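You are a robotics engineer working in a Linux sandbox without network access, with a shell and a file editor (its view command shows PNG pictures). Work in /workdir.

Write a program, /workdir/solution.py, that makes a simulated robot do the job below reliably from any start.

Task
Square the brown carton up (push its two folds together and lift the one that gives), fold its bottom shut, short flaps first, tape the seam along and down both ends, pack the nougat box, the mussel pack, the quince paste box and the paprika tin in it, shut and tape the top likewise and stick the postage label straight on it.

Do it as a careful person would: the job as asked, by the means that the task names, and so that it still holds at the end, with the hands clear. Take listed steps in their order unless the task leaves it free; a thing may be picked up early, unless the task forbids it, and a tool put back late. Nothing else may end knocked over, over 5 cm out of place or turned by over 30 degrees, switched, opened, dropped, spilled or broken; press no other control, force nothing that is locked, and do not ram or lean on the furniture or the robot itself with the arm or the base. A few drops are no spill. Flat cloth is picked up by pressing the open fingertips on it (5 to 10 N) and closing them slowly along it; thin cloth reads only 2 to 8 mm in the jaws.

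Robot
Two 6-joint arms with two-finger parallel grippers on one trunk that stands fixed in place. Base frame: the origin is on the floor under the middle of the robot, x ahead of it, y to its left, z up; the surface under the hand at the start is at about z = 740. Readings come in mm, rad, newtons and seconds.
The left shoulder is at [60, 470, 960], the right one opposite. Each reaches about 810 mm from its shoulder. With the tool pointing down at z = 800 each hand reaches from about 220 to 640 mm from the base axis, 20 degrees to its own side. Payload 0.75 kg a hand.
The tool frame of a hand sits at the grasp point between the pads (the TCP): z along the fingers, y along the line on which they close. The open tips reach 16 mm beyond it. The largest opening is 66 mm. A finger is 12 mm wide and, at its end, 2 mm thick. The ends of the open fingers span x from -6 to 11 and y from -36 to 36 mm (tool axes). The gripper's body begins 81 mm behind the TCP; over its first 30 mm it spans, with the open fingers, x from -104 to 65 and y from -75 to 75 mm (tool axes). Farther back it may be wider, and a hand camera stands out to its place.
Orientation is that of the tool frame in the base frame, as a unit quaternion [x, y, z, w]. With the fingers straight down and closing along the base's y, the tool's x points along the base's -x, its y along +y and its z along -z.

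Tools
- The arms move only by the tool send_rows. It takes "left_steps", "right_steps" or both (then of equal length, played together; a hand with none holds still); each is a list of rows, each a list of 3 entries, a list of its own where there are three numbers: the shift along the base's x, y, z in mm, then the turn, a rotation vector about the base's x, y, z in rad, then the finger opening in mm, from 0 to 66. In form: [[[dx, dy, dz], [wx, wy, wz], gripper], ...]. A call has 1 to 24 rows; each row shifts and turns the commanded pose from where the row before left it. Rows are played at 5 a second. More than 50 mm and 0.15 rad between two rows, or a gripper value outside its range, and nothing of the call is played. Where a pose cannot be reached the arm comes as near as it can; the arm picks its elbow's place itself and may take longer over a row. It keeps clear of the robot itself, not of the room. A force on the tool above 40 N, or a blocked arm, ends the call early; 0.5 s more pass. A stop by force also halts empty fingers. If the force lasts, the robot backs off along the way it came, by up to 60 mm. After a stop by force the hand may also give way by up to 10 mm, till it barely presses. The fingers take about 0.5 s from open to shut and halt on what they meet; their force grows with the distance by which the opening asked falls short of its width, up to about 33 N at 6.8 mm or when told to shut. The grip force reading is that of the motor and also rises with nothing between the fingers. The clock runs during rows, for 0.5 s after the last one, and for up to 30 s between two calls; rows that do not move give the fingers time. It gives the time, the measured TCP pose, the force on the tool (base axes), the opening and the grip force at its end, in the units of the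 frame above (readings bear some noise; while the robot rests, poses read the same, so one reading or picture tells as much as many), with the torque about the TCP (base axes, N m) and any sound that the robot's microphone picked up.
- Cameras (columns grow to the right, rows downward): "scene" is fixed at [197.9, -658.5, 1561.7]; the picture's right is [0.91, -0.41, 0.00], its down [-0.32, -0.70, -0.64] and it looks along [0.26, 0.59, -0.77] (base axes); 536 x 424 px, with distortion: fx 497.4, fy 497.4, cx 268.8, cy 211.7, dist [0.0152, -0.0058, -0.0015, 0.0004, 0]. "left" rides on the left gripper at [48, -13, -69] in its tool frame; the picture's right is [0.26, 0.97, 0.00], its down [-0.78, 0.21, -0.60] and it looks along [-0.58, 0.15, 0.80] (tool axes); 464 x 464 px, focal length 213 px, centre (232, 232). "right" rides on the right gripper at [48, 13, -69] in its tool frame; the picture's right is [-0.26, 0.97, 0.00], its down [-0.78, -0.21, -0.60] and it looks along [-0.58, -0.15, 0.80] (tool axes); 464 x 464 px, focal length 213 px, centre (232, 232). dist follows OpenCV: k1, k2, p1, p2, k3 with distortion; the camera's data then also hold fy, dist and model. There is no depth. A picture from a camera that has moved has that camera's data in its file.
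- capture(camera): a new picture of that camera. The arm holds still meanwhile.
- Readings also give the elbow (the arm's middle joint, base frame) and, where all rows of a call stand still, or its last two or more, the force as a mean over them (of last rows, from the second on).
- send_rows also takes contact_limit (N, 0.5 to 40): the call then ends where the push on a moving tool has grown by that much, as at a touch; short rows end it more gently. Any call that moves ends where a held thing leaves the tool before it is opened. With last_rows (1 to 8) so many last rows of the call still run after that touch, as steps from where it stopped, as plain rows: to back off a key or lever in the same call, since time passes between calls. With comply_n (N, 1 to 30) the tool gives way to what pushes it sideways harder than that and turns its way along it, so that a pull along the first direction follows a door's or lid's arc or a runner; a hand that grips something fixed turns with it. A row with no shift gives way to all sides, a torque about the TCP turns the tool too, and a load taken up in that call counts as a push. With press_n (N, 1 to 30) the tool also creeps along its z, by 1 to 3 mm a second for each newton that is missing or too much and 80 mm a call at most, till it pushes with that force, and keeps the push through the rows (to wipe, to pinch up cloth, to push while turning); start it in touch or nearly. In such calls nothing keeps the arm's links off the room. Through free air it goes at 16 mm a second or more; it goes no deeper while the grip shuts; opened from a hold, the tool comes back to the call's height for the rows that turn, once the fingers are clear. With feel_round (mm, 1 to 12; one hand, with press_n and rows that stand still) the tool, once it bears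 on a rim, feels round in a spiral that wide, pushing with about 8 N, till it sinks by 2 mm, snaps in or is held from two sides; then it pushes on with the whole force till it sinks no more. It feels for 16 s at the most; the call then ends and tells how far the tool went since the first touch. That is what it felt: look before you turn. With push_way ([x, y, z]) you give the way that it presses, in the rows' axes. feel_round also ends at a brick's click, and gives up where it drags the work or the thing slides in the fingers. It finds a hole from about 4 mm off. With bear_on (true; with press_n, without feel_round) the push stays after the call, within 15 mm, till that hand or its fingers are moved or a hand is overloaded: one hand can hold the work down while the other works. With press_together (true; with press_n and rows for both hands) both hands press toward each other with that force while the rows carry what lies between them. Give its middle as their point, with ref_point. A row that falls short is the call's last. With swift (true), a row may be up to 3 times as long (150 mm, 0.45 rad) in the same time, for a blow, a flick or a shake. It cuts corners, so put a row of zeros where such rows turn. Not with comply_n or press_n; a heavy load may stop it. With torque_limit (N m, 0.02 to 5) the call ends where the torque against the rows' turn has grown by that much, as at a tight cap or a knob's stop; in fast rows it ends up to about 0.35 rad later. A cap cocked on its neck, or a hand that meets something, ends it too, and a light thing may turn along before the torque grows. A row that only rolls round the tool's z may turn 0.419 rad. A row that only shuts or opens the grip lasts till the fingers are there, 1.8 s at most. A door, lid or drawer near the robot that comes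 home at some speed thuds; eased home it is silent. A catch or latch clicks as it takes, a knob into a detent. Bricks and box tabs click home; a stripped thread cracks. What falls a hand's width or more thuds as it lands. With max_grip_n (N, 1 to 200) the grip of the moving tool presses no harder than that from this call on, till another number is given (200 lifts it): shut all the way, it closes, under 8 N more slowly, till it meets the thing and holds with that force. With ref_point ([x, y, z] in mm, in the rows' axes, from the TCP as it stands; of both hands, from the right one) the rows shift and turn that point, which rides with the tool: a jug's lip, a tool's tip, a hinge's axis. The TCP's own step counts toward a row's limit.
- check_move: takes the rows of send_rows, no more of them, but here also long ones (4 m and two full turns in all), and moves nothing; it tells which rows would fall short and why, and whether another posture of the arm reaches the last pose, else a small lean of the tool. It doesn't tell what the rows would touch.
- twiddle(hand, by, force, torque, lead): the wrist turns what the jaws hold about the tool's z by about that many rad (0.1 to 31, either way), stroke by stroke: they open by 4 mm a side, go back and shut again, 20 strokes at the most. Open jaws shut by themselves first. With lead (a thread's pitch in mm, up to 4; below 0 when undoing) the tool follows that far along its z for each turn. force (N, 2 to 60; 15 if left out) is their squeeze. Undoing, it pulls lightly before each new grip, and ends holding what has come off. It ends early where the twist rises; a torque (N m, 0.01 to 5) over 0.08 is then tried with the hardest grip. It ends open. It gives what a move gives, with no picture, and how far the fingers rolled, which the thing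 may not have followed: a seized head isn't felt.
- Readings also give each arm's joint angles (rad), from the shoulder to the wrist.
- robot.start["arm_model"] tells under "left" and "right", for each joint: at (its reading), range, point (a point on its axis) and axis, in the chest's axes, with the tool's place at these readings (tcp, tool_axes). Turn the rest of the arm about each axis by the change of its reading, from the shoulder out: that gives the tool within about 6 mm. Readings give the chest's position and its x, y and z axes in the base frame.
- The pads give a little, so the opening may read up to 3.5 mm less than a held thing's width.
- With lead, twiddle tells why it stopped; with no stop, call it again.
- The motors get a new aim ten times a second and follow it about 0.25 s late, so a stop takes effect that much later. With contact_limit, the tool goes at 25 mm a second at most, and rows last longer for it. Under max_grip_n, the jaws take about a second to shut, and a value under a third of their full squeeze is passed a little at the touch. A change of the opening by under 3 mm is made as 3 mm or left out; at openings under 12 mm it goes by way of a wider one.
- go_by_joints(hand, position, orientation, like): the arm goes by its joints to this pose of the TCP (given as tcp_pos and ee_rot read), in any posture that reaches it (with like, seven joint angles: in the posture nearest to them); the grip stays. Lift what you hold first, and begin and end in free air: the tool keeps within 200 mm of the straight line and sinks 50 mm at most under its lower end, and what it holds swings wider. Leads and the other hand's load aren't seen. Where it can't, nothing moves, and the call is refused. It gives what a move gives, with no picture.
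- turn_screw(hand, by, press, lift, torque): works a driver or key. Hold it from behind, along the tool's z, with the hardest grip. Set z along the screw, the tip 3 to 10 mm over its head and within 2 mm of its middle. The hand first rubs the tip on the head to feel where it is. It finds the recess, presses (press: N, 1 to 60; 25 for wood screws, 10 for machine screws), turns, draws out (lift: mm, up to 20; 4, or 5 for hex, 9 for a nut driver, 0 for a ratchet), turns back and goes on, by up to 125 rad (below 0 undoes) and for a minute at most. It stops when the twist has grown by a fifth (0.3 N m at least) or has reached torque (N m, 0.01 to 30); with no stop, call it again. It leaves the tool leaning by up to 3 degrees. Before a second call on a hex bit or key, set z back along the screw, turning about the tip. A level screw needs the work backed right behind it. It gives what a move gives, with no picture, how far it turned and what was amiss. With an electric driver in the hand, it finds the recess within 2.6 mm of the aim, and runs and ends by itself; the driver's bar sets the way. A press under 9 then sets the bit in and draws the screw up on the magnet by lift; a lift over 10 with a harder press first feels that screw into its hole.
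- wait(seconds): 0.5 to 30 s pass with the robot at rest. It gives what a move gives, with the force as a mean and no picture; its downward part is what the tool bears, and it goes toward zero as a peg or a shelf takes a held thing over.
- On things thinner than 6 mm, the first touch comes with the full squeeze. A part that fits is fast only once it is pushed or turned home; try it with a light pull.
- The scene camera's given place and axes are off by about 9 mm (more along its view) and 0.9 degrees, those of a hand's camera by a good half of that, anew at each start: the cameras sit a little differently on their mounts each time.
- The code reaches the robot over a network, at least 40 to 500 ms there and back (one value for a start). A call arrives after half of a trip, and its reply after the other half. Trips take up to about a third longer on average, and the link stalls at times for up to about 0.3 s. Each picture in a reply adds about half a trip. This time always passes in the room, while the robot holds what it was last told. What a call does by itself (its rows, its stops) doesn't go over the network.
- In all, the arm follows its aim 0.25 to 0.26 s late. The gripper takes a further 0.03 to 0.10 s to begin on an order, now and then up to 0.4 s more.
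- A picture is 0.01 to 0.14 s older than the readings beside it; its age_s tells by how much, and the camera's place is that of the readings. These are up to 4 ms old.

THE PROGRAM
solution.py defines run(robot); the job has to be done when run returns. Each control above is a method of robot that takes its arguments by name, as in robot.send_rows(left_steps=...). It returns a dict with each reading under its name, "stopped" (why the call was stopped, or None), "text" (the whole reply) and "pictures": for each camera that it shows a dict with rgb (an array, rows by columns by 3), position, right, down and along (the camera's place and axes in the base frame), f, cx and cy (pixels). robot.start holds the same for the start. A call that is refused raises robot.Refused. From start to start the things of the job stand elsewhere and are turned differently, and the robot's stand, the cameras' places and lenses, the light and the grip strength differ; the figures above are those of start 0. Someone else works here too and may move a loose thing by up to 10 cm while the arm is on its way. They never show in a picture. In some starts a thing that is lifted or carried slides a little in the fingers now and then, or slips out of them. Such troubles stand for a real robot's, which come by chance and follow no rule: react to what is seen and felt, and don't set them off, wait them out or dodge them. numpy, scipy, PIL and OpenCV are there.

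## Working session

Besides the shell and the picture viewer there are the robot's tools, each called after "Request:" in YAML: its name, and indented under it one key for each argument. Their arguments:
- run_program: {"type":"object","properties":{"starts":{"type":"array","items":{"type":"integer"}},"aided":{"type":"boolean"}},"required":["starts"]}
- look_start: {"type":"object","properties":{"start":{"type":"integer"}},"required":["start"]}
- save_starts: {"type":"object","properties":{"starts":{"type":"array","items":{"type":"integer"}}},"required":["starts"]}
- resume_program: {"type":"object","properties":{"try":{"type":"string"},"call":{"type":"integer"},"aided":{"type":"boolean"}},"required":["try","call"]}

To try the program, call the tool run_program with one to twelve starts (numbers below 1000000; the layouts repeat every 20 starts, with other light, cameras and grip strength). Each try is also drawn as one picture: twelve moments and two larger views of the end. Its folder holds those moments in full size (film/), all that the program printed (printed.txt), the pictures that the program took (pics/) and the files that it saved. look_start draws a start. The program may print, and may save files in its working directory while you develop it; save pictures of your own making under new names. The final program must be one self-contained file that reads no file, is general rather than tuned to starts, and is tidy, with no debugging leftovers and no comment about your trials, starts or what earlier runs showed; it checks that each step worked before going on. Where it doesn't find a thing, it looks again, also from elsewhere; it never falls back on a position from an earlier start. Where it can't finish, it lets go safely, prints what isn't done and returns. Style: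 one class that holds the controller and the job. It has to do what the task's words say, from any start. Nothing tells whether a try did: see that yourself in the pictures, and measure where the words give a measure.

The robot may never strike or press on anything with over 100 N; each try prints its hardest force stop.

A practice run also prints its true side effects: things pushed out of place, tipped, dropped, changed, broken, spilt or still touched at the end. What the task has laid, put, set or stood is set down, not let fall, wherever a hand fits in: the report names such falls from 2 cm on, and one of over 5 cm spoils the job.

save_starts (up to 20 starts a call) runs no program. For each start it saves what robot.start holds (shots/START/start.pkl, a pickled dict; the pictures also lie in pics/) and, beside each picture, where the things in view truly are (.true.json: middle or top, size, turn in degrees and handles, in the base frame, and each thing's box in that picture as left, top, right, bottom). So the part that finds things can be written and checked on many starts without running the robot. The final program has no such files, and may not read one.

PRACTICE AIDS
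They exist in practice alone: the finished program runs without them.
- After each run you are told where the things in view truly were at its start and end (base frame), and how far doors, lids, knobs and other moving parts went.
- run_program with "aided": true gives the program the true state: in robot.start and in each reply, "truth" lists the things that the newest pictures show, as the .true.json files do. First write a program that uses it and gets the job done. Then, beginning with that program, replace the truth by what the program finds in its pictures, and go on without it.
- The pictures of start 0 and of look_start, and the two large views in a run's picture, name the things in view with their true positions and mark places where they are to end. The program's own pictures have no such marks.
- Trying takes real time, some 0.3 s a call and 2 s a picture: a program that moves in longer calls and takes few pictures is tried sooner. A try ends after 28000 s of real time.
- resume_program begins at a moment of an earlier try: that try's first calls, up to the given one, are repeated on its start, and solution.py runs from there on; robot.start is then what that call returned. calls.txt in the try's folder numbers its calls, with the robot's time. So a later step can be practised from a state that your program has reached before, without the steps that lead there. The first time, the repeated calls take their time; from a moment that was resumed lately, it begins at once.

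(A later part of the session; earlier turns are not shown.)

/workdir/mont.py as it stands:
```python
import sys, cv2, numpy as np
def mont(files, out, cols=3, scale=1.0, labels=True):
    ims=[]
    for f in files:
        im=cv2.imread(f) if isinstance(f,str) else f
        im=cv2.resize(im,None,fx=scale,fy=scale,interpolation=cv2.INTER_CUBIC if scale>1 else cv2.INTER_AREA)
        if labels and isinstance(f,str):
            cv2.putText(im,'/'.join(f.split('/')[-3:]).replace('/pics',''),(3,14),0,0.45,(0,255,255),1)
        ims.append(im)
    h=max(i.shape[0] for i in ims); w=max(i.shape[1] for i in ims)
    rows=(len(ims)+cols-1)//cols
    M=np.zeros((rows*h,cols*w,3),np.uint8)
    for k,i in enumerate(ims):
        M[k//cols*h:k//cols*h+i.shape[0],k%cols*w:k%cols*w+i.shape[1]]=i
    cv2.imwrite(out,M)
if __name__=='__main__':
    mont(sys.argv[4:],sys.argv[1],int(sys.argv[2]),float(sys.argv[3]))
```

Request:
run_program:
  starts: [4]
  aided: true

```text
start 4: the program ran to its end; ended at 23 s after 20 calls; force stops 0; side effects: none; picture: runs/003_start4/film.png
truly, at the start (base frame, mm): brown carton middle [343.0, -103.0, 742.0], turned -78.0 degrees; nougat box middle [286.0, 214.0, 759.0], turned -87.0 degrees; brown carton inside top [302.0, -112.0, 816.0], turned -78.0 degrees; mussel pack middle [370.0, 230.0, 762.0], turned -92.0 degrees; quince paste box middle [472.0, 106.0, 766.0], turned -93.0 degrees; paprika tin middle [352.0, 105.0, 781.0], turned -83.0 degrees; postage label middle [485.0, 231.0, 823.0], turned -89.0 degrees; parcel board middle [411.0, 180.0, 744.0], turned -89.0 degrees; label feeder middle [511.0, 232.0, 785.0], turned -89.0 degrees; brown carton left bottom flap middle [257.0, -89.0, 748.0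], turned to 0.0 degrees (shut 90.0, open 0.0); brown carton front bottom flap middle [260.0, -121.0, 742.0], turned to 0.0 degrees (shut 90.0, open 0.0); brown carton left top flap middle [416.0, -54.0, 748.0], turned to 0.0 degrees (shut 90.0, open 0.0); brown carton left wall middle [336.0, -71.0, 748.0], turned to 2.0 degrees (shut 90.0, open 0.0); brown carton back bottom flap middle [291.0, -263.0, 751.0], turned to 0.0 degrees (shut 90.0, open 0.0); brown carton front top flap middle [426.0, -85.0, 742.0], turned to 0.0 degrees (shut 90.0, open 0.0); brown carton back wall middle [374.0, -245.0, 751.0], turned to 178.0 degrees (shut 90.0, open 0.0)
truly, at the end (base frame, mm): nougat box middle [286.0, 214.0, 759.0], turned -87.0 degrees; brown carton inside top [302.0, -112.0, 816.0], turned -78.0 degrees; mussel pack middle [370.0, 230.0, 762.0], turned -92.0 degrees; quince paste box middle [472.0, 106.0, 766.0], turned -93.0 degrees; paprika tin middle [352.0, 105.0, 781.0], turned -83.0 degrees; postage label middle [485.0, 231.0, 823.0], turned -89.0 degrees; red tape gun middle [417.0, -479.0, 777.0], turned 1.0 degrees; tape gun board middle [419.0, -492.0, 744.0], turned -89.0 degrees; parcel board middle [411.0, 180.0, 744.0], turned -89.0 degrees; label feeder middle [511.0, 232.0, 785.0], turned -89.0 degrees; brown carton back wall middle [374.0, -245.0, 751.0], turned to 178.0 degrees (shut 90.0, open 0.0); brown carton back top flap middle [457.0, -227.0, 751.0], turned to 0.0 degrees (shut 90.0, open 0.0); brown carton back bottom flap middle [291.0, -263.0, 751.0], turned to 0.0 degrees (shut 90.0, open 0.0); brown carton left top flap middle [416.0, -54.0, 748.0], turned to 0.0 degrees (shut 90.0, open 0.0); brown carton left wall middle [336.0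, -71.0, 748.0], turned to 2.0 degrees (shut 90.0, open 0.0); brown carton front top flap middle [426.0, -85.0, 742.0], turned to 0.0 degrees (shut 90.0, open 0.0)
truly, parts that move: brown carton left bottom flap turns from 90 (shut) to 0 (open) degrees: 0 at the start, 0 to 0 on the way, 0 at the end; brown carton front bottom flap turns from 90 (shut) to 0 (open) degrees: 0 at the start, 0 to 0 on the way, 0 at the end; brown carton left top flap turns from 90 (shut) to 0 (open) degrees: 0 at the start, 0 to 0 on the way, 0 at the end; brown carton left wall turns from 90 (shut) to 0 (open) degrees: 2 at the start, 2 to 2 on the way, 2 at the end; brown carton back bottom flap turns from 90 (shut) to 0 (open) degrees: 0 at the start, 0 to 0 on the way, 0 at the end; brown carton front top flap turns from 90 (shut) to 0 (open) degrees: 0 at the start, 0 to 0 on the way, 0 at the end; brown carton back wall turns from 90 (shut) to 0 (open) degrees: 178 at the start, 178 to 178 on the way, 178 at the end; brown carton back top flap turns from 90 (shut) to 0 (open) degrees: 0 at the start, 0 to 0 on the way, 0 at the end
 -78.0}, {'name': 'mussel pack', 'centre': [370.0, 230.0, 762.0], 'size': [100.0, 56.0, 28.0], 'yaw': -92.0, 'tilt': 0, 'foot_top_z': [748.0, 776.0]}, {'name': 'quince paste box', 'centre': [472.0, 106.0, 766.0], 'size': [50.0, 70.0, 36.0], 'yaw': -93.0, 'tilt': 0, 'foot_top_z': [748.0, 784.0]}, {'name': 'paprika tin', 'centre': [352.0, 105.0, 781.0], 'size': [48.0, 38.0, 66.0], 'yaw': -83.0, 'tilt': 0, 'foot_top_z': [748.0, 814.0]}, {'name': 'postage label', 'centre': [485.0, 231.0, 823.0], 'size': [76.0, 114.0, 0.0], 'yaw': -89.0, 'tilt': 0, 'foot_top_z': [822.0, 824.0]}, {'name': 'red tape gun', 'centre': [417.0, -479.0, 777.0], 'size': [307.0, 125.0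, 58.0], 'yaw': 1.0, 'tilt': 0, 'foot_top_z': [748.0, 806.0], 'handles': [[324.0, -498.0, 777.0]]}, {'name': 'tape gun board', 'centre': [419.0, -492.0, 744.0], 'size': [160.0, 330.0, 8.0], 'yaw': -89.0, 'tilt': 0, 'foot_top_z': [740.0, 748.0]}, {'name': 'parcel board', 'centre': [411.0, 180.0, 744.0], 'size': [235.0, 330.0, 8.0], 'yaw': -89.0, 'tilt': 0, 'foot_top_z': [740.0, 748.0]}, {'name': 'label feeder', 'centre': [511.0, 232.0, 785.0], 'size': [120.0, 118.0, 75.0], 'yaw': -89.0, 'tilt': 0, 'foot_top_z': [748.0, 823.0]}, {'name': 'brown carton back wall', 'centre': [374.0, -245.0, 751.0], 'moves': 'turns', 'axis': [-0.98, -0.21, 0.0], 'pivot': [396.0, -347.0, 749.0], 'now': 178.0, 'shut_open': [90.0, 0.0]}, {'name': 'brown carton back top flap', 'centre': [457.0, -227.0, 751.0], 'handles': [[485.0, -221.0, 751.0]], 'moves': 'turns', 'axis': [-0.21, 0.98, 0.0], 'pivot': [421.0, -235.0, 751.0], 'now': 0.0, 'shut_open': [90.0, 0.0]}, {'name': 'brown carton back bottom flap', 'centre': [291.0, -263.0, 751.0], 'handles': [[270.0, -302.0, 751.0]], 'moves': 'turns', 'axis': [0.21, -0.98, 0.0], 'pivot': [327.0, -255.0, 751.0], 'now': 0.0, 'shut_open': [90.0, 0.0]}, {'name': 'brown carton left top flap', 'centre': [416.0, -54.0, 748.0], 'handles': [[444.0, -48.0, 748.0]], 'moves': 'turns', 'axis': [-0.21, 0.98, -0.03], 'pivot': [380.0, -62.0, 748.0], 'now': 0.0, 'shut_open': [90.0, 0.0]}, {'name': 'brown carton left wall', 'centre': [336.0, -71.0, 748.0], 'moves': 'turns', 'axis': [-0.98, -0.21, 0.0], 'pivot': [352.0, -142.0, 749.0], 'now': 2.0, 'shut_open': [90.0, 0.0]}, {'name': 'brown carton front top flap', 'centre': [426.0, -85.0, 742.0], 'handles': [[454.0, -79.0, 742.0]], 'moves': 'turns', 'axis': [0.21, -0.98, 0.0], 'pivot': [390.0, -93.0, 742.0], 'now': 0.0, 'shut_open':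 [90.0, 0.0]}], 'pictures': {}}
```

```bash
cd /workdir; ls -R runs/003_start4; grep -v "^    {" runs/003_start4/printed.txt | cut -c1-420 | head -120; cat runs/003_start4/calls.txt | cut -c1-200 | head -8
```

```text
runs/003_start4:
calls.txt
film
film.png
pics
printed.txt
solution.py

runs/003_start4/film:
00_0s.png
01_5s.png
02_5s.png
03_11s.png
04_11s.png
05_16s.png
06_16s.png
07_22s.png
08_22s.png
09_23s.png
10_23s.png
11_23s.png

runs/003_start4/pics:
000_left.json
000_left.png
000_right.json
000_right.png
000_scene.json
000_scene.png
005_right.json
005_right.png
007_right.json
007_right.png
010_right.json
010_right.png
012_right.json
012_right.png
015_right.json
015_right.png
017_right.json
017_right.png
019_left.json
019_left.png
022_left.json
022_left.png
023_scene.json
023_scene.png
/workdir/runs/003_start4
real 1.64 t 1.7 None
right goal [ 400. -200.  950.] err [-3.  -0.2  6.2] rot err [ 0.3 -0.5  0.1] F [1.3, 0.6, 3.4]
t: 1.7
left_tcp_pos: [381.7, 171.8, 996.7]
left_ee_rot: [0.0, 1.0, 0.005, -0.004]
left_force: [-2.1, 2.1, -1.8]
left_moment: [-0.21, -0.12, 0.01]
left_finger_gap: 66.0
left_grasp_force: 0.0
left_joint angles: [0.749, 0.291, 0.0, 1.393, -0.002, 1.471, 0.747]
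left_elbow: [164.8, 373.0, 1230.1]
right_tcp_pos: [397.0, -200.2, 956.2]
right_ee_rot: [-0.001, 1.0, 0.003, 0.004]
right_force: [1.3, 0.6, 3.4]
right_moment: [-0.17, 0.18, -0.03]
right_finger_gap: 66.0
right_grasp_force: 0.1
right_joint angles: [0.674, 0.278, 0.0, 1.55, 0.002, 1.304, 0.672]
right_elbow: [169.0, -382.9, 1232.1]
right joints allow a turn about the tool's z of: [2.269, -3.665]
chest position: [0.0, -0.0, 960.0]
chest axes: [[1.0, 0.0, 0.0], [0.0, 1.0, 0.0], [0.0, 0.0, 1.0]]
dict_keys(['stopped', 'text', 't', 'left_tcp_pos', 'left_ee_rot', 'left_force', 'left_moment', 'left_finger_gap', 'left_grasp_force', 'left_joint angles', 'left_elbow', 'right_tcp_pos', 'right_ee_rot', 'right_force', 'right_moment', 'right_finger_gap', 'right_grasp_force', 'right_joint angles', 'right_elbow', "right joints allow a turn about the tool's z of", 'chest position', 'chest axes', 'truth', 'pictures']) dict
real 0.87 t 2.7 None
right goal [ 400. -200.  950.] err [-2.  -0.7  5.2] rot err [ 0.3 -0.5  0. ] F [0.3, 0.3, 3.6]
real 2.25 t 5.4 None
right goal [ 500. -150.  880.] err [-2.8 -5.9  0.1] rot err [-0.6  0.9  0.5] F [-4.2, -7.5, 5.7]
cap right 1.39 ['stopped', 'text', 'taken', 'truth', 'pictures']
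taken
real 1.95 t 8.0 None
right goal [ 470. -200.  960.] err [ -3.3  -1.5 -16. ] rot err [-1.3  0.9  0.6] F [0.9, 1.1, -5.8]
cap right 1.06 ['stopped', 'text', 'taken', 'truth', 'pictures']
real 2.02 t 10.7 None
right goal [ 300. -500.  950.] err [1.1 2.4 3.2] rot err [0.7 0.1 0.1] F [8.8, 0.3, -0.8]
cap right 1.27 ['stopped', 'text', 'taken', 'truth', 'pictures']
real 1.5 t 12.7 None
right goal [ 400. -500.  880.] err [-1.4 -0.6  8.1] rot err [ 0.6 -0.1  0.3] F [0.8, -1.1, 5.1]
cap right 0.85 ['stopped', 'text', 'taken', 'truth', 'pictures']
real 2.71 t 16.3 None
right goal [ 330. -440.  850.] err [-2.9 -2.1  6.4] rot err [-0.6 -0.7  0.4] F [-7.9, -3.7, 0.2]
cap right 1.31 ['stopped', 'text', 'taken', 'truth', 'pictures']
real 1.25 t 18.0 None
right goal [ 450. -440.  830.] err [-6.4 -0.1  5.1] rot err [-0.6 -0.5  0.3] F [-9.2, -0.5, 1.1]
cap right 0.67 ['stopped', 'text', 'taken', 'truth', 'pictures']
real 1.37 t 19.8 None
left goal [380. 230. 880.] err [-1.1  0.2 -3.7] rot err [ 0.7  1.1 -0.2] F [8.9, -8.9, -3.4]
cap left 0.87 ['stopped', 'text', 'taken', 'truth', 'pictures']
real 1.72 t 22.1 None
left goal [380. 230. 850.] err [1.1 0.  7.6] rot err [-0.6  0.1 -0.3] F [2.7, -2.7, 4.5]
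cap left 1.16 ['stopped', 'text', 'taken', 'truth', 'pictures']
cap scene 1.03 ['stopped', 'text', 'taken', 'truth', 'pictures']
{'stopped': None, 'text': 'left hand would fall short: row 1 (row 1: joint 2 at its end (1 is at the shoulder); short by 159.0 mm and 0.0 rad; no clear posture reaches the last pose from here)', 'left hand would fall short': 'row 1 (row 1: joint 2 at its end (1 is at the shoulder); short by 159.0 mm and 0.0 rad; no clear posture reaches the last pose from here)', 'truth': [{'name': 'nougat box', 'centre': [286.0, 214
1 1.7 s send_rows
2 2.7 s send_rows
3 5.4 s send_rows
4 5.7 s capture
5 8.0 s send_rows
6 8.2 s capture
7 10.7 s send_rows
8 11.0 s capture
```

```bash
cd /workdir; P=runs/003_start4/pics; python3 mont.py v/a.png 3 1.4 $P/{005,010,012,015,017}_right.png $P/{019,022}_left.png $P/023_scene.png; python3 -c "
import cv2
im=cv2.imread('$P/005_right.png'); im=cv2.rotate(im,cv2.ROTATE_180); cv2.imwrite('v/b.png',cv2.resize(im,None,fx=3,fy=3,interpolation=cv2.INTER_CUBIC))"
```

```text
(no output)
```

View /workdir/v/a.png

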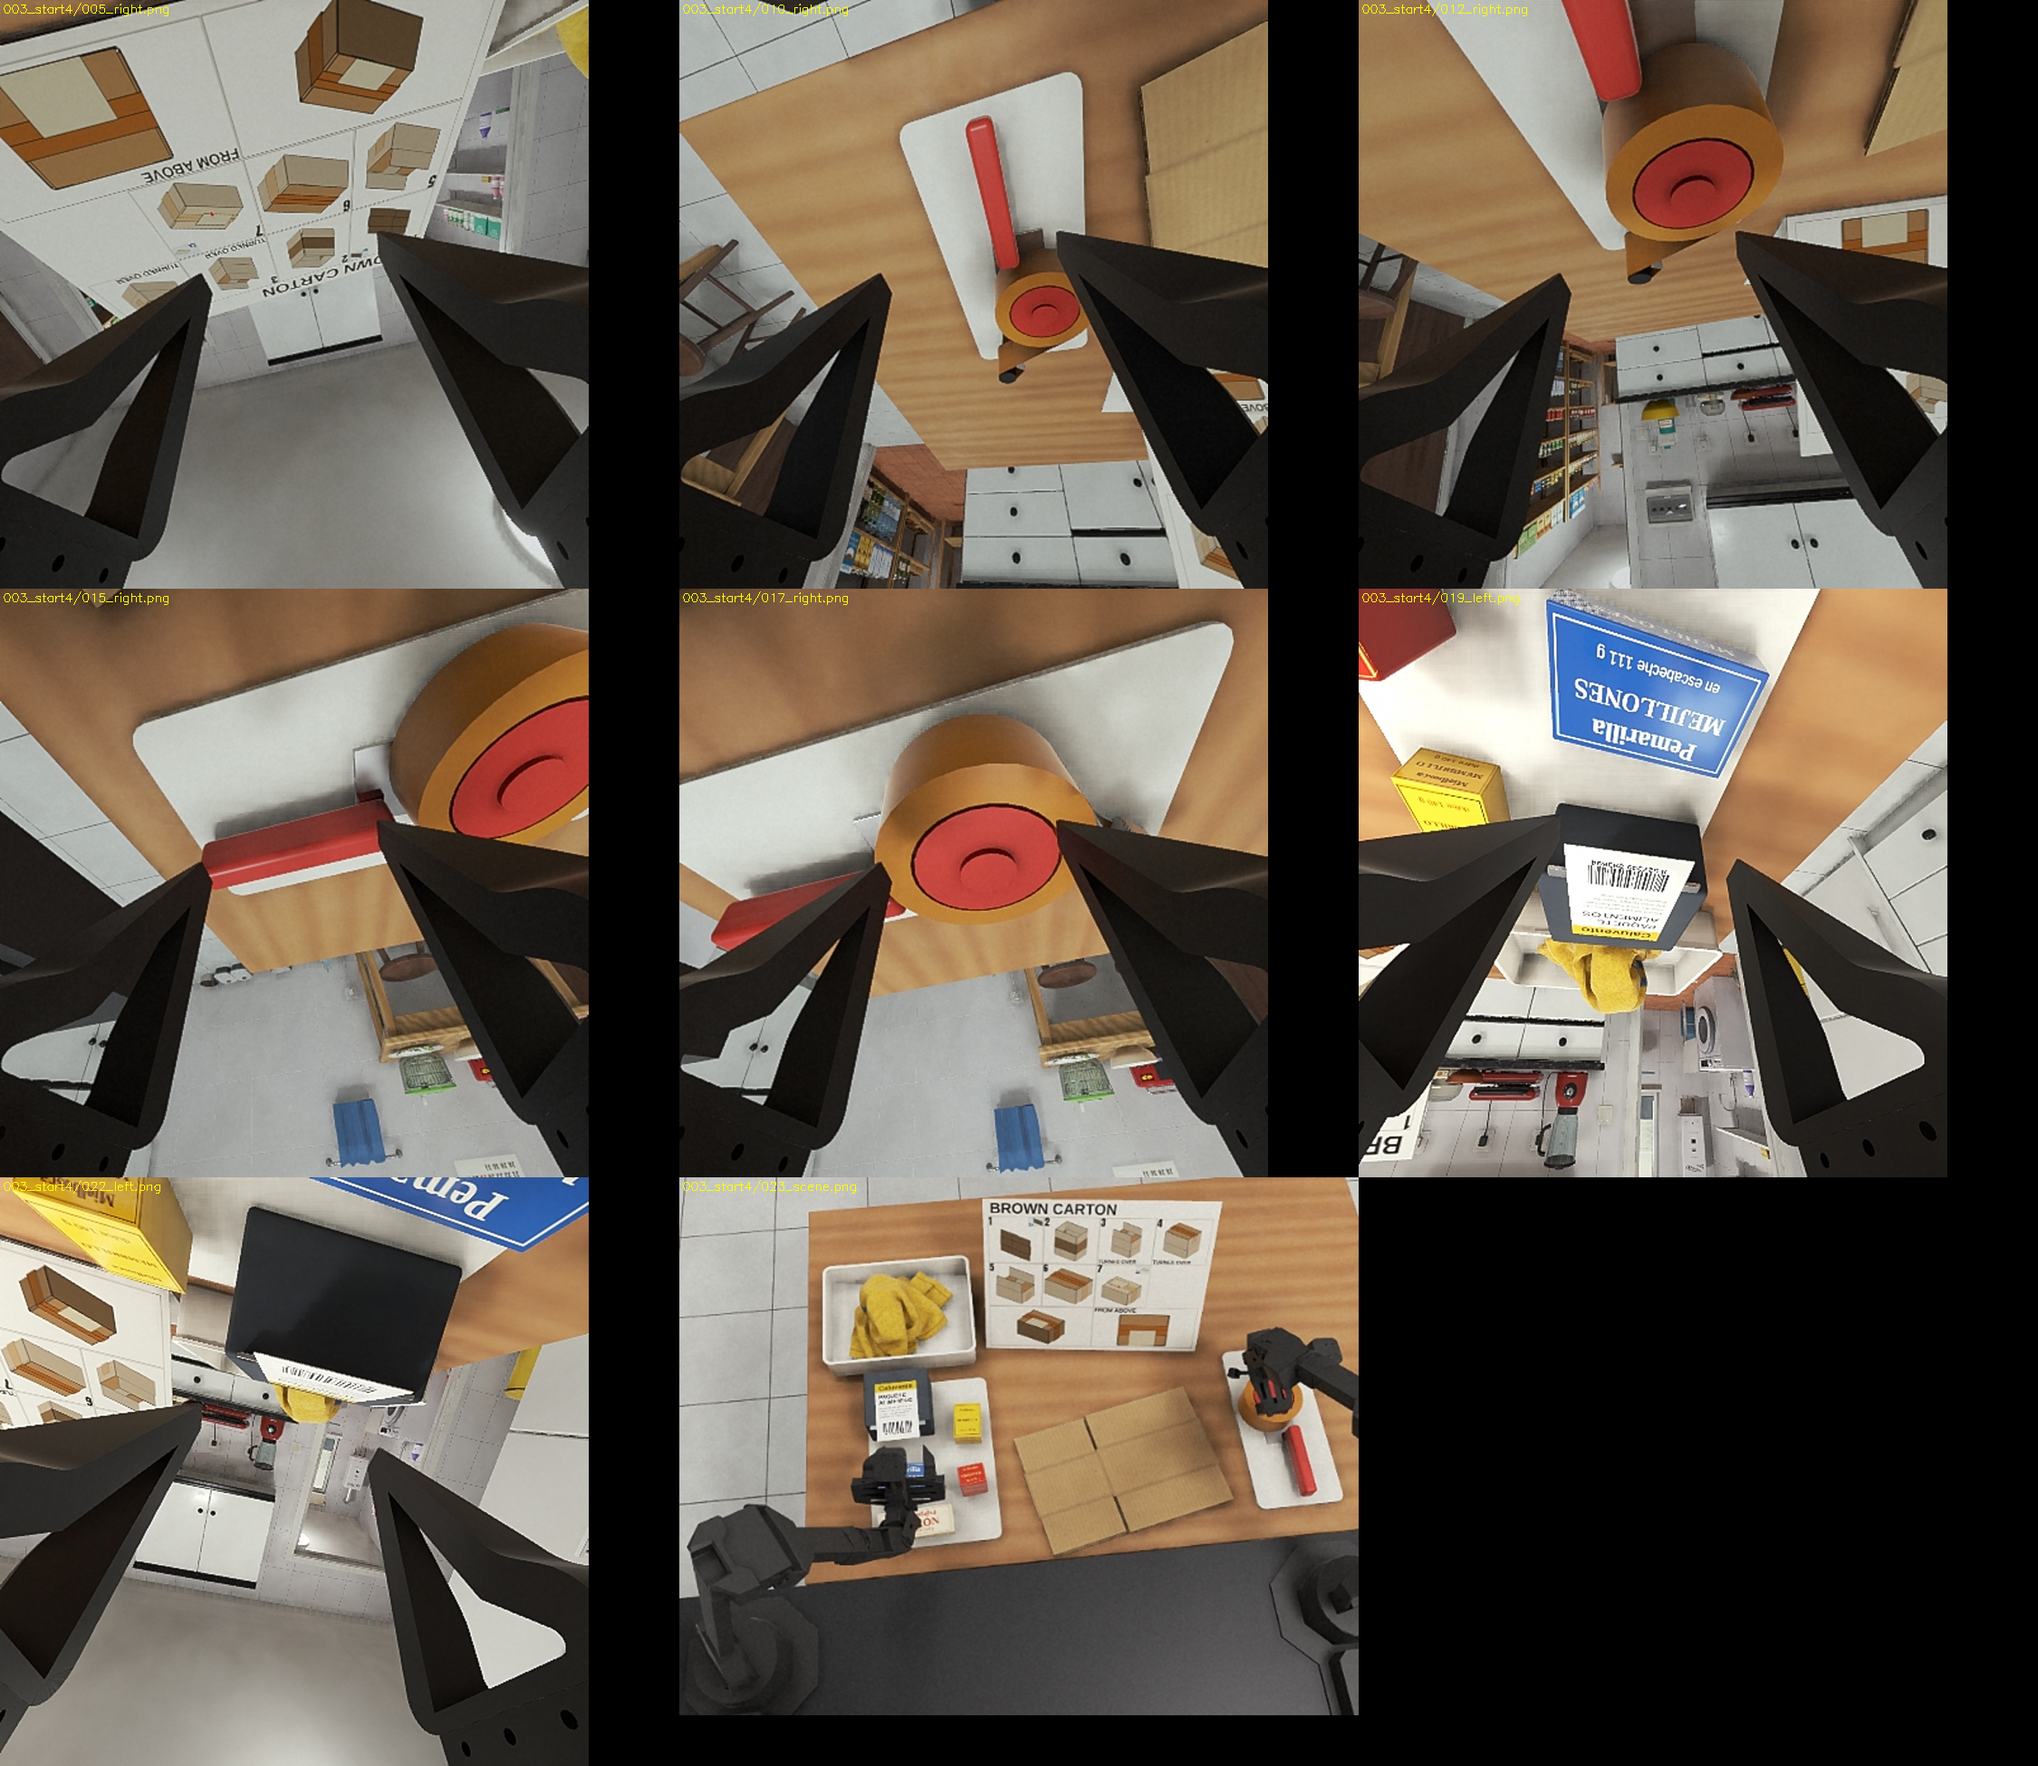

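```bash
cd /workdir; cat > cam.py <<'E'
import numpy as np, cv2, json, pickle
def load(path):
    c=json.load(open(path+'.json')); c={k:(np.array(v) if isinstance(v,list) else v) for k,v in c.items()}
    c['rgb']=cv2.imread(path+'.png')[:,:,::-1].copy(); return c
def proj(c,P):
    P=np.asarray(P,float)-c['position']
    x=P@c['right'];y=P@c['down'];z=P@c['along']
    z=np.where(z<1,1e-3,z)
    x=x/z;y=y/z
    if 'dist' in c:
        k1,k2,p1,p2,k3=c['dist']; r=x*x+y*y; r=np.minimum(r,2); g=1+k1*r+k2*r*r+k3*r**3
        x,y=x*g+2*p1*x*y+p2*(r+2*x*x),y*g+p1*(r+2*y*y)+2*p2*x*y
    return np.stack([c['cx']+c['f']*x,c['cy']+c.get('fy',c['f'])*y],-1)
def top(c,z=745,x=(150,850),y=(-850,550),s=3):
    X,Y=np.meshgrid(np.arange(x[1],x[0],-s),np.arange(y[1],y[0],-s),indexing='ij')
    uv=proj(c,np.stack([X,Y,np.full(X.shape,z)],-1)).astype(np.float32)
    return cv2.remap(c['rgb'][:,:,::-1].copy(),uv[...,0],uv[...,1],cv2.INTER_LINEAR)
E
python3 - <<'E'
from cam import *; from mont import mont
ims=[]
for s in range(20):
    c=load(f'shots/{s}/pics/000_scene'); im=top(c)
    for yy in (470,-470): cv2.circle(im,(int((550-yy)/3),int((850-60)/3)),200,(0,255,0),1); cv2.circle(im,(int((550-yy)/3),int((850-60)/3)),255,(255,255,0),1)
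    cv2.putText(im,f"{s} {c['position'].round()} f{c['f']} {c['rgb'].shape[:2]}",(3,14),0,.45,(0,0,255),1); ims.append(im)
    print(s,c['position'],c['f'],c.get('dist'),c['rgb'].shape,c.get('model'), load(f'shots/{s}/pics/000_left')['f'], load(f'shots/{s}/pics/000_right')['f'])
mont(ims,'v/a.png',4)
E
```

```text
0 [ 197.9 -658.5 1561.7] 497.4 [ 0.0152 -0.0058 -0.0015  0.0004  0.    ] (424, 536, 3) radial 213.1 213.1
1 [ 177.4  118.  1695.8] 386.1 [ 0.0152 -0.0058 -0.0015  0.0004  0.    ] (424, 536, 3) radial 213.1 213.1
2 [ 206.8  -45.5 1823.6] 433.4 [ 0.0152 -0.0058 -0.0015  0.0004  0.    ] (424, 536, 3) radial 213.1 213.1
3 [  89.9  155.2 2061.8] 562.7 [ 0.0152 -0.0058 -0.0015  0.0004  0.    ] (424, 536, 3) radial 213.1 213.1
4 [ -80.4   51.5 2017.3] 562.7 [ 0.0152 -0.0058 -0.0015  0.0004  0.    ] (424, 536, 3) radial 213.1 213.1
5 [  80.6 -255.  1724.2] 479.5 [ 0.0152 -0.0058 -0.0015  0.0004  0.    ] (424, 536, 3) radial 213.1 213.1
6 [ 258.2 -186.1 1769.6] 420.0 [ 0.0152 -0.0058 -0.0015  0.0004  0.    ] (424, 536, 3) radial 213.1 213.1
7 [ 232.2   99.9 1757.3] 425.3 [ 0.0152 -0.0058 -0.0015  0.0004  0.    ] (424, 536, 3) radial 213.1 213.1
8 [ 283.4 -118.6 1749.7] 436.6 [ 0.0152 -0.0058 -0.0015  0.0004  0.    ] (424, 536, 3) radial 213.1 213.1
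9 [ 259.   -31.3 1811. ] 399.0 [ 0.0152 -0.0058 -0.0015  0.0004  0.    ] (424, 536, 3) radial 213.1 213.1
10 [ 328.1 -847.3 1496.9] 391.2 [ 0.0152 -0.0058 -0.0015  0.0004  0.    ] (424, 536, 3) radial 213.1 213.1
11 [ 299.9  -26.9 1739.9] 458.5 [ 0.0152 -0.0058 -0.0015  0.0004  0.    ] (424, 536, 3) radial 213.1 213.1
12 [ 140.3  362.4 1928.4] 466.5 [ 0.0152 -0.0058 -0.0015  0.0004  0.    ] (424, 536, 3) radial 213.1 213.1
13 [ 275.7  -14.9 1762.6] 362.2 [ 0.0152 -0.0058 -0.0015  0.0004  0.    ] (424, 536, 3) radial 213.1 213.1
14 [ 132.5  221.  1767.6] 428.8 [ 0.0152 -0.0058 -0.0015  0.0004  0.    ] (424, 536, 3) radial 213.1 213.1
15 [ 147.7   72.  2072.6] 562.7 [ 0.0152 -0.0058 -0.0015  0.0004  0.    ] (424, 536, 3) radial 213.1 213.1
16 [ 315.5 -201.8 1798.1] 439.0 [ 0.0152 -0.0058 -0.0015  0.0004  0.    ] (424, 536, 3) radial 213.1 213.1
17 [ 256.6 -198.3 1740.5] 454.2 [ 0.0152 -0.0058 -0.0015  0.0004  0.    ] (424, 536, 3) radial 213.1 213.1
18 [  -3.2  140.9 2091.9] 562.7 [ 0.0152 -0.0058 -0.0015  0.0004  0.    ] (424, 536, 3) radial 213.1 213.1
19 [ 124.2  -88.7 1957.9] 562.7 [ 0.0152 -0.0058 -0.0015  0.0004  0.    ] (424, 536, 3) radial 213.1 213.1
```

View /workdir/v/a.png

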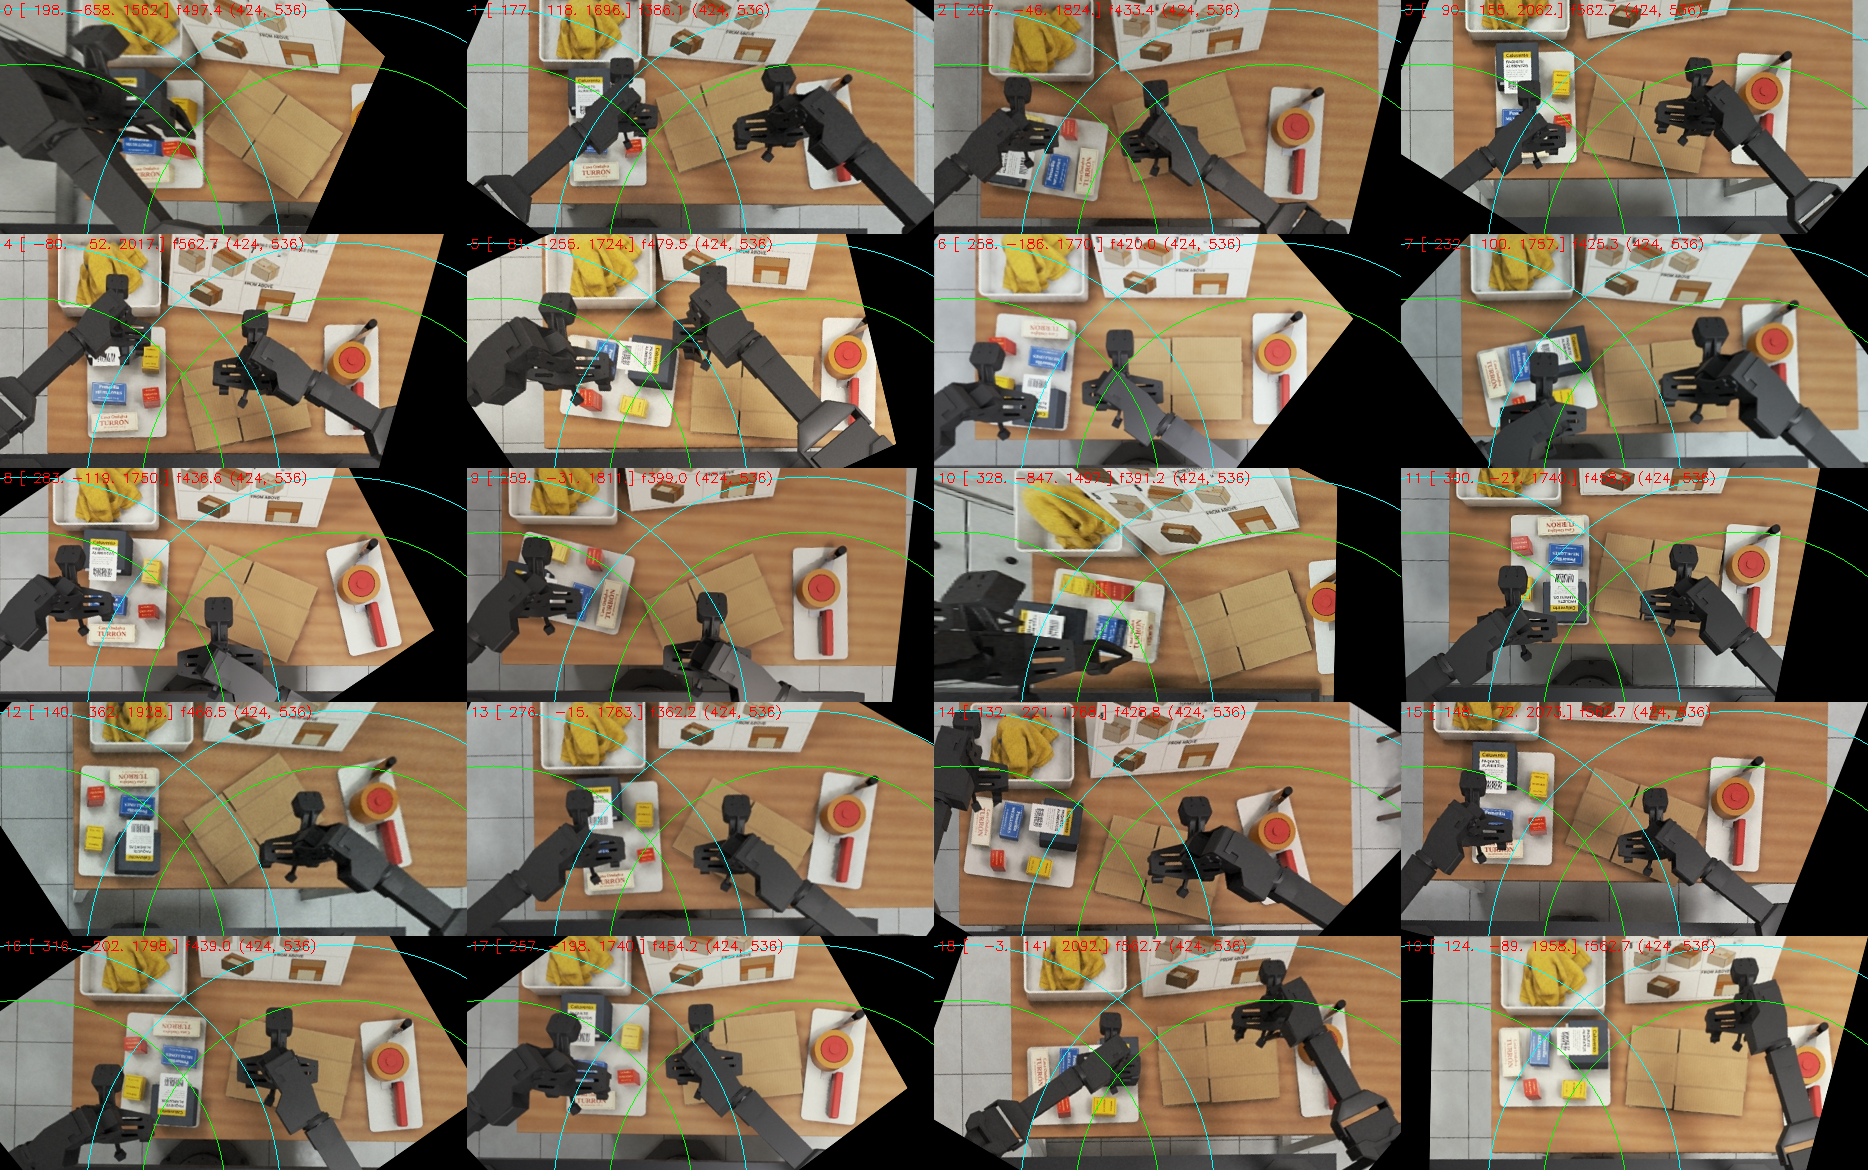

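```bash
cd /workdir; cat > lib.py <<'E'
import numpy as np, time, os, pickle, cv2
from scipy.spatial.transform import Rotation as Rot
np.set_printoptions(suppress=True,precision=2,linewidth=200)
A=lambda *a: np.array(a,float)
def unit(v): v=np.array(v,float); return v/np.linalg.norm(v)
def rv(v): return Rot.from_rotvec(v).as_matrix()
def lg(R): return Rot.from_matrix(R).as_rotvec()
def Rz(a): c,s=np.cos(a),np.sin(a); return np.array([[c,-s,0],[s,c,0],[0,0,1.]])
def Ry(a): c,s=np.cos(a),np.sin(a); return np.array([[c,0,s],[0,1.,0],[-s,0,c]])
def toolR(z,x=None,y=None):
    z=unit(z)
    if x is None: x=np.cross(y,z)
    x=np.array(x,float); x=unit(x-z*(x@z))
    return np.column_stack([x,np.cross(z,x),z])
SG={'left':-1.,'right':1.}
LO=A(-3.054,-1.815,.035,-3.054,-1.832,-3.054); HI=A(3.054,1.221,3.106,3.054,2.199,3.054)
LU=np.hypot(300,60.); AU=np.arctan2(60,300); LF=300.; LT=199.7
def fk(h,q,full=False):
    s=SG[h]; S=A(60,-470*s,960); R1=Rz(s*q[0])
    E=S+R1@Ry(q[1]+AU)@A(0,0,LU); R3=R1@Ry(q[1]+q[2]); W=E+R3[:,2]*LF
    R4=R3@Rz(s*q[3]); R5=R4@Ry(q[4]); R=R5@Rz(s*q[5]); p=W+R[:,2]*LT
    if not full: return p,R
    ax=[A(0,0,s),R1[:,1],R1[:,1],s*R3[:,2],R4[:,1],s*R[:,2]]; pt=[S,S,E,W,W,W]
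    Jm=np.array([np.r_[np.cross(a,p-o),a] for a,o in zip(ax,pt)]).T
    return p,R,Jm,E,W
def ik(h,p,R,q0=None,flip=None):
    s=SG[h]; W=np.array(p,float)-R[:,2]*LT-A(60,-470*s,960)
    q1=s*np.arctan2(W[1],W[0]); r=np.hypot(W[0],W[1]); d=np.linalg.norm(W)
    c=(d*d-LU*LU-LF*LF)/(2*LU*LF)
    if abs(c)>1: return None
    b=np.arccos(c); q2=np.arctan2(r,W[2])-np.arctan2(LF*np.sin(b),LU+LF*c)-AU; q3=b+AU
    M=(Rz(s*q1)@Ry(q2+q3)).T@R
    q5=np.arccos(np.clip(M[2,2],-1,1)); a=np.arctan2(M[1,2],M[0,2]); g=np.arctan2(M[2,1],-M[2,0])
    wrap=lambda x:(x+np.pi)%(2*np.pi)-np.pi
    sol=[A(q1,q2,q3,s*a,q5,s*g),A(q1,q2,q3,wrap(s*a+np.pi),-q5,wrap(s*g+np.pi))]
    if flip is not None: return sol[flip]
    if q0 is None: return sol[0]
    return min(sol,key=lambda q:np.abs(q-q0).sum())
def ok(q,m=0.03): return q is not None and (q>LO+m).all() and (q<HI-m).all()

class Dev:
    def __init__(s, robot, state=None):
        s.r=robot; s.st=robot.start; s.n=0; s.log=[]
        s.cmd={h:s.pose(h) for h in SG}
        s.grip={h:66. for h in SG}
        s.truth={}
        s.take(s.st)
        import glob
        if s.st['t']>0:
            for f in sorted(glob.glob('/workdir/runs/*/ck_%.2f.pkl'%s.st['t']))[::-1]:
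                d=pickle.load(open(f,'rb'))
                if np.allclose(d['st']['right_tcp_pos'],s.st['right_tcp_pos'],atol=.5) and np.allclose(d['st']['left_tcp_pos'],s.st['left_tcp_pos'],atol=.5):
                    d.pop('st'); s.__dict__.update(d); print('loaded',f); break
            else: print('NO CHECKPOINT')
    def ck(s,name=''):
        s.call('wait',seconds=.5)
        d={k:v for k,v in s.__dict__.items() if k not in('r','log')}
        pickle.dump(d,open('ck_%.2f.pkl'%s.st['t'],'wb')); print('CHECKPOINT',name,'call',s.n,'t',s.st['t'])
    def take(s,r):
        for t in r.get('truth',[]): s.truth[t['name'].replace('brown carton ','')]=t
    def call(s,name,**kw):
        r=getattr(s.r,name)(**kw); s.n+=1
        if 't' in r: s.st=r
        if name=='capture': s.take(r)
        if r.get('stopped'): print('  STOPPED',r['stopped'])
        for k in r:
            if 'sound' in k or 'hear' in k: print('  SOUND',k,r[k])
        return r
    def pose(s,h): return np.array(s.st[h+'_tcp_pos'],float),Rot.from_quat(s.st[h+'_ee_rot']).as_matrix()
    def q(s,h): return np.array(s.st[h+'_joint angles'])[[0,1,3,4,5,6]]
    def F(s,h): return np.array(s.st[h+'_force'])
    def play(s,paths,**kw):
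        """paths: hand -> list of (p,R,grip), one per row"""
        n=max(len(v) for v in paths.values()); rows={}
        for h,P in paths.items():
            P=list(P)+[P[-1]]*(n-len(P)); p0,R0=s.cmd[h]; rows[h]=[]
            for p,R,g in P:
                g=s.grip[h] if g is None else g; s.grip[h]=g
                rows[h].append([(p-p0).tolist(),lg(R@R0.T).tolist(),float(g)]); p0,R0=p,R
            s.cmd[h]=(np.array(p0,float),R0)
        for i in range(0,n,24):
            r=s.call('send_rows',**{h+'_steps':v[i:i+24] for h,v in rows.items()},**kw)
            if r['stopped']: return r
        return r
    def line(s,h,p,R=None,g=None,v=45.,w=.14,n=None,fr=None):
        p0,R0=fr or s.cmd[h]; p=p0 if p is None else np.array(p,float); R=R0 if R is None else R
        a=lg(R@R0.T)
        n=n or int(max(1,np.ceil(np.linalg.norm(p-p0)/v),np.ceil(np.linalg.norm(a)/w)))
        return [(p0+(p-p0)*k/n,rv(a*k/n)@R0,g) for k in range(1,n+1)]
    def move(s,h,p,R=None,g=None,v=45.,w=.14,n=None,**kw):
        r=s.play({h:s.line(h,p,R,g,v,w,n)},**kw); s.show(h); return r
    def show(s,*hs):
        for h in hs:
            p,R=s.pose(h); pc,Rc=s.cmd[h]
            print(f"[{s.n}] {h} at {p} err {p-pc} {np.degrees(lg(R@Rc.T)).round(1)} F {s.F(h)} gap {s.st[h+'_finger_gap']} gf {s.st[h+'_grasp_force']}")
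    def cap(s,c):
        r=s.call('capture',camera=c); return r
    def tr(s,*keys):
        for n,t in s.truth.items():
            if any(k in n for k in keys): print('    ',n,{k:v for k,v in t.items() if k in('centre','now','yaw','tilt','top','size') or k not in('name','box','axis','pivot','handles','moves','shut_open','foot_top_z')})
E
cat > solution.py <<'E'
import sys; sys.path.insert(0,'/workdir')
from lib import *
def run(robot):
    d=Dev(robot); rng=np.random.default_rng(1); out=[]
    T=d.truth; B=np.array(T['mussel pack']['centre']); 
    d.cap('scene')
    for h in ('right','left'):
        o='left' if h=='right' else 'right'
        d.move(o,[300,-400*SG[o],1080],toolR([0,0,-1],[-1,0,0]))
        k=0
        while k<16:
            tgt=(B+A(20,-40,0) if h=='left' or k%2 else np.array(T['inside']['top'])*A(1,1,.9))+rng.normal(0,20,3)
            tilt=rng.uniform(0,1.1); az=rng.uniform(-1,1)+SG[h]*.8
            z=A(np.sin(tilt)*np.cos(az),np.sin(tilt)*np.sin(az),-np.cos(tilt))
            R=toolR(z,[-np.cos(az),-np.sin(az),-1])@Rz(rng.uniform(-2,2))
            al=R@unit([-.3,0,1]); p=tgt-al*rng.uniform(220,350)
            q=ik(h,p,R,d.q(h))
            if not ok(q,.2) or p[2]<930 or p[0]>520 or p[0]<200 or q[2]<.6 or q[4]<.3 or p[1]*SG[h]>120: continue
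            q0=ik(h,*d.cmd[h],d.q(h)); n=int(np.abs(q-q0).max()/.08)+2
            P=[fk(h,q0+(q-q0)*i/n)+(None,) for i in range(1,n+1)]
            if min(x[0][2] for x in P)<920 or max(x[0][0] for x in P)>540: continue
            if max(np.linalg.norm(a[0]-b[0]) for a,b in zip(P,P[1:]))>48 or max(np.linalg.norm(lg(a[1]@b[1].T)) for a,b in zip(P,P[1:]))>.145: continue
            d.play({h:P+[P[-1]]*2}); d.show(h); k+=1
            r=d.cap(h)
            out.append(dict(h=h,qc=q,q0=q0,st={a:b for a,b in d.st.items() if a not in('pictures','truth')},pic=r['pictures'][h],truth=r['truth']))
    pickle.dump(out,open('cal.pkl','wb'))
E
python3 - <<'E'
from lib import *
for s in (0,3,7):
  st=pickle.load(open(f'/workdir/shots/{s}/start.pkl','rb'))
  for h in SG:
    q=np.array(st['arm_model'][h]['at'])[[0,1,3,4,5,6]]; p,R=fk(h,q)
    print(p-st[h+'_tcp_pos'],np.degrees(lg(R@Rot.from_quat(st[h+'_ee_rot']).as_matrix().T)),ik(h,p,R)-q)
E
```

```text
[ 0.21 -0.47 -0.31] [ 0.    0.1  -0.11] [ 0. -0. -0.  0.  0. -0.]
[0.41 0.25 0.12] [ 0.1  -0.01  0.01] [ 0.  0. -0. -0.  0.  0.]
[ 0.2  -0.36 -0.16] [ 0.04 -0.01 -0.09] [-0.  0. -0. -0.  0.  0.]
[ 0.25  0.2  -0.09] [-0.03  0.1   0.02] [ 0.  0. -0.  0.  0.  0.]
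[ 0.24 -0.49 -0.06] [ 0.05  0.02 -0.04] [ 0. -0.  0.  0. -0.  0.]
[ 0.24  0.44 -0.09] [0.05 0.04 0.04] [ 0.  0. -0. -0.  0.  0.]
```

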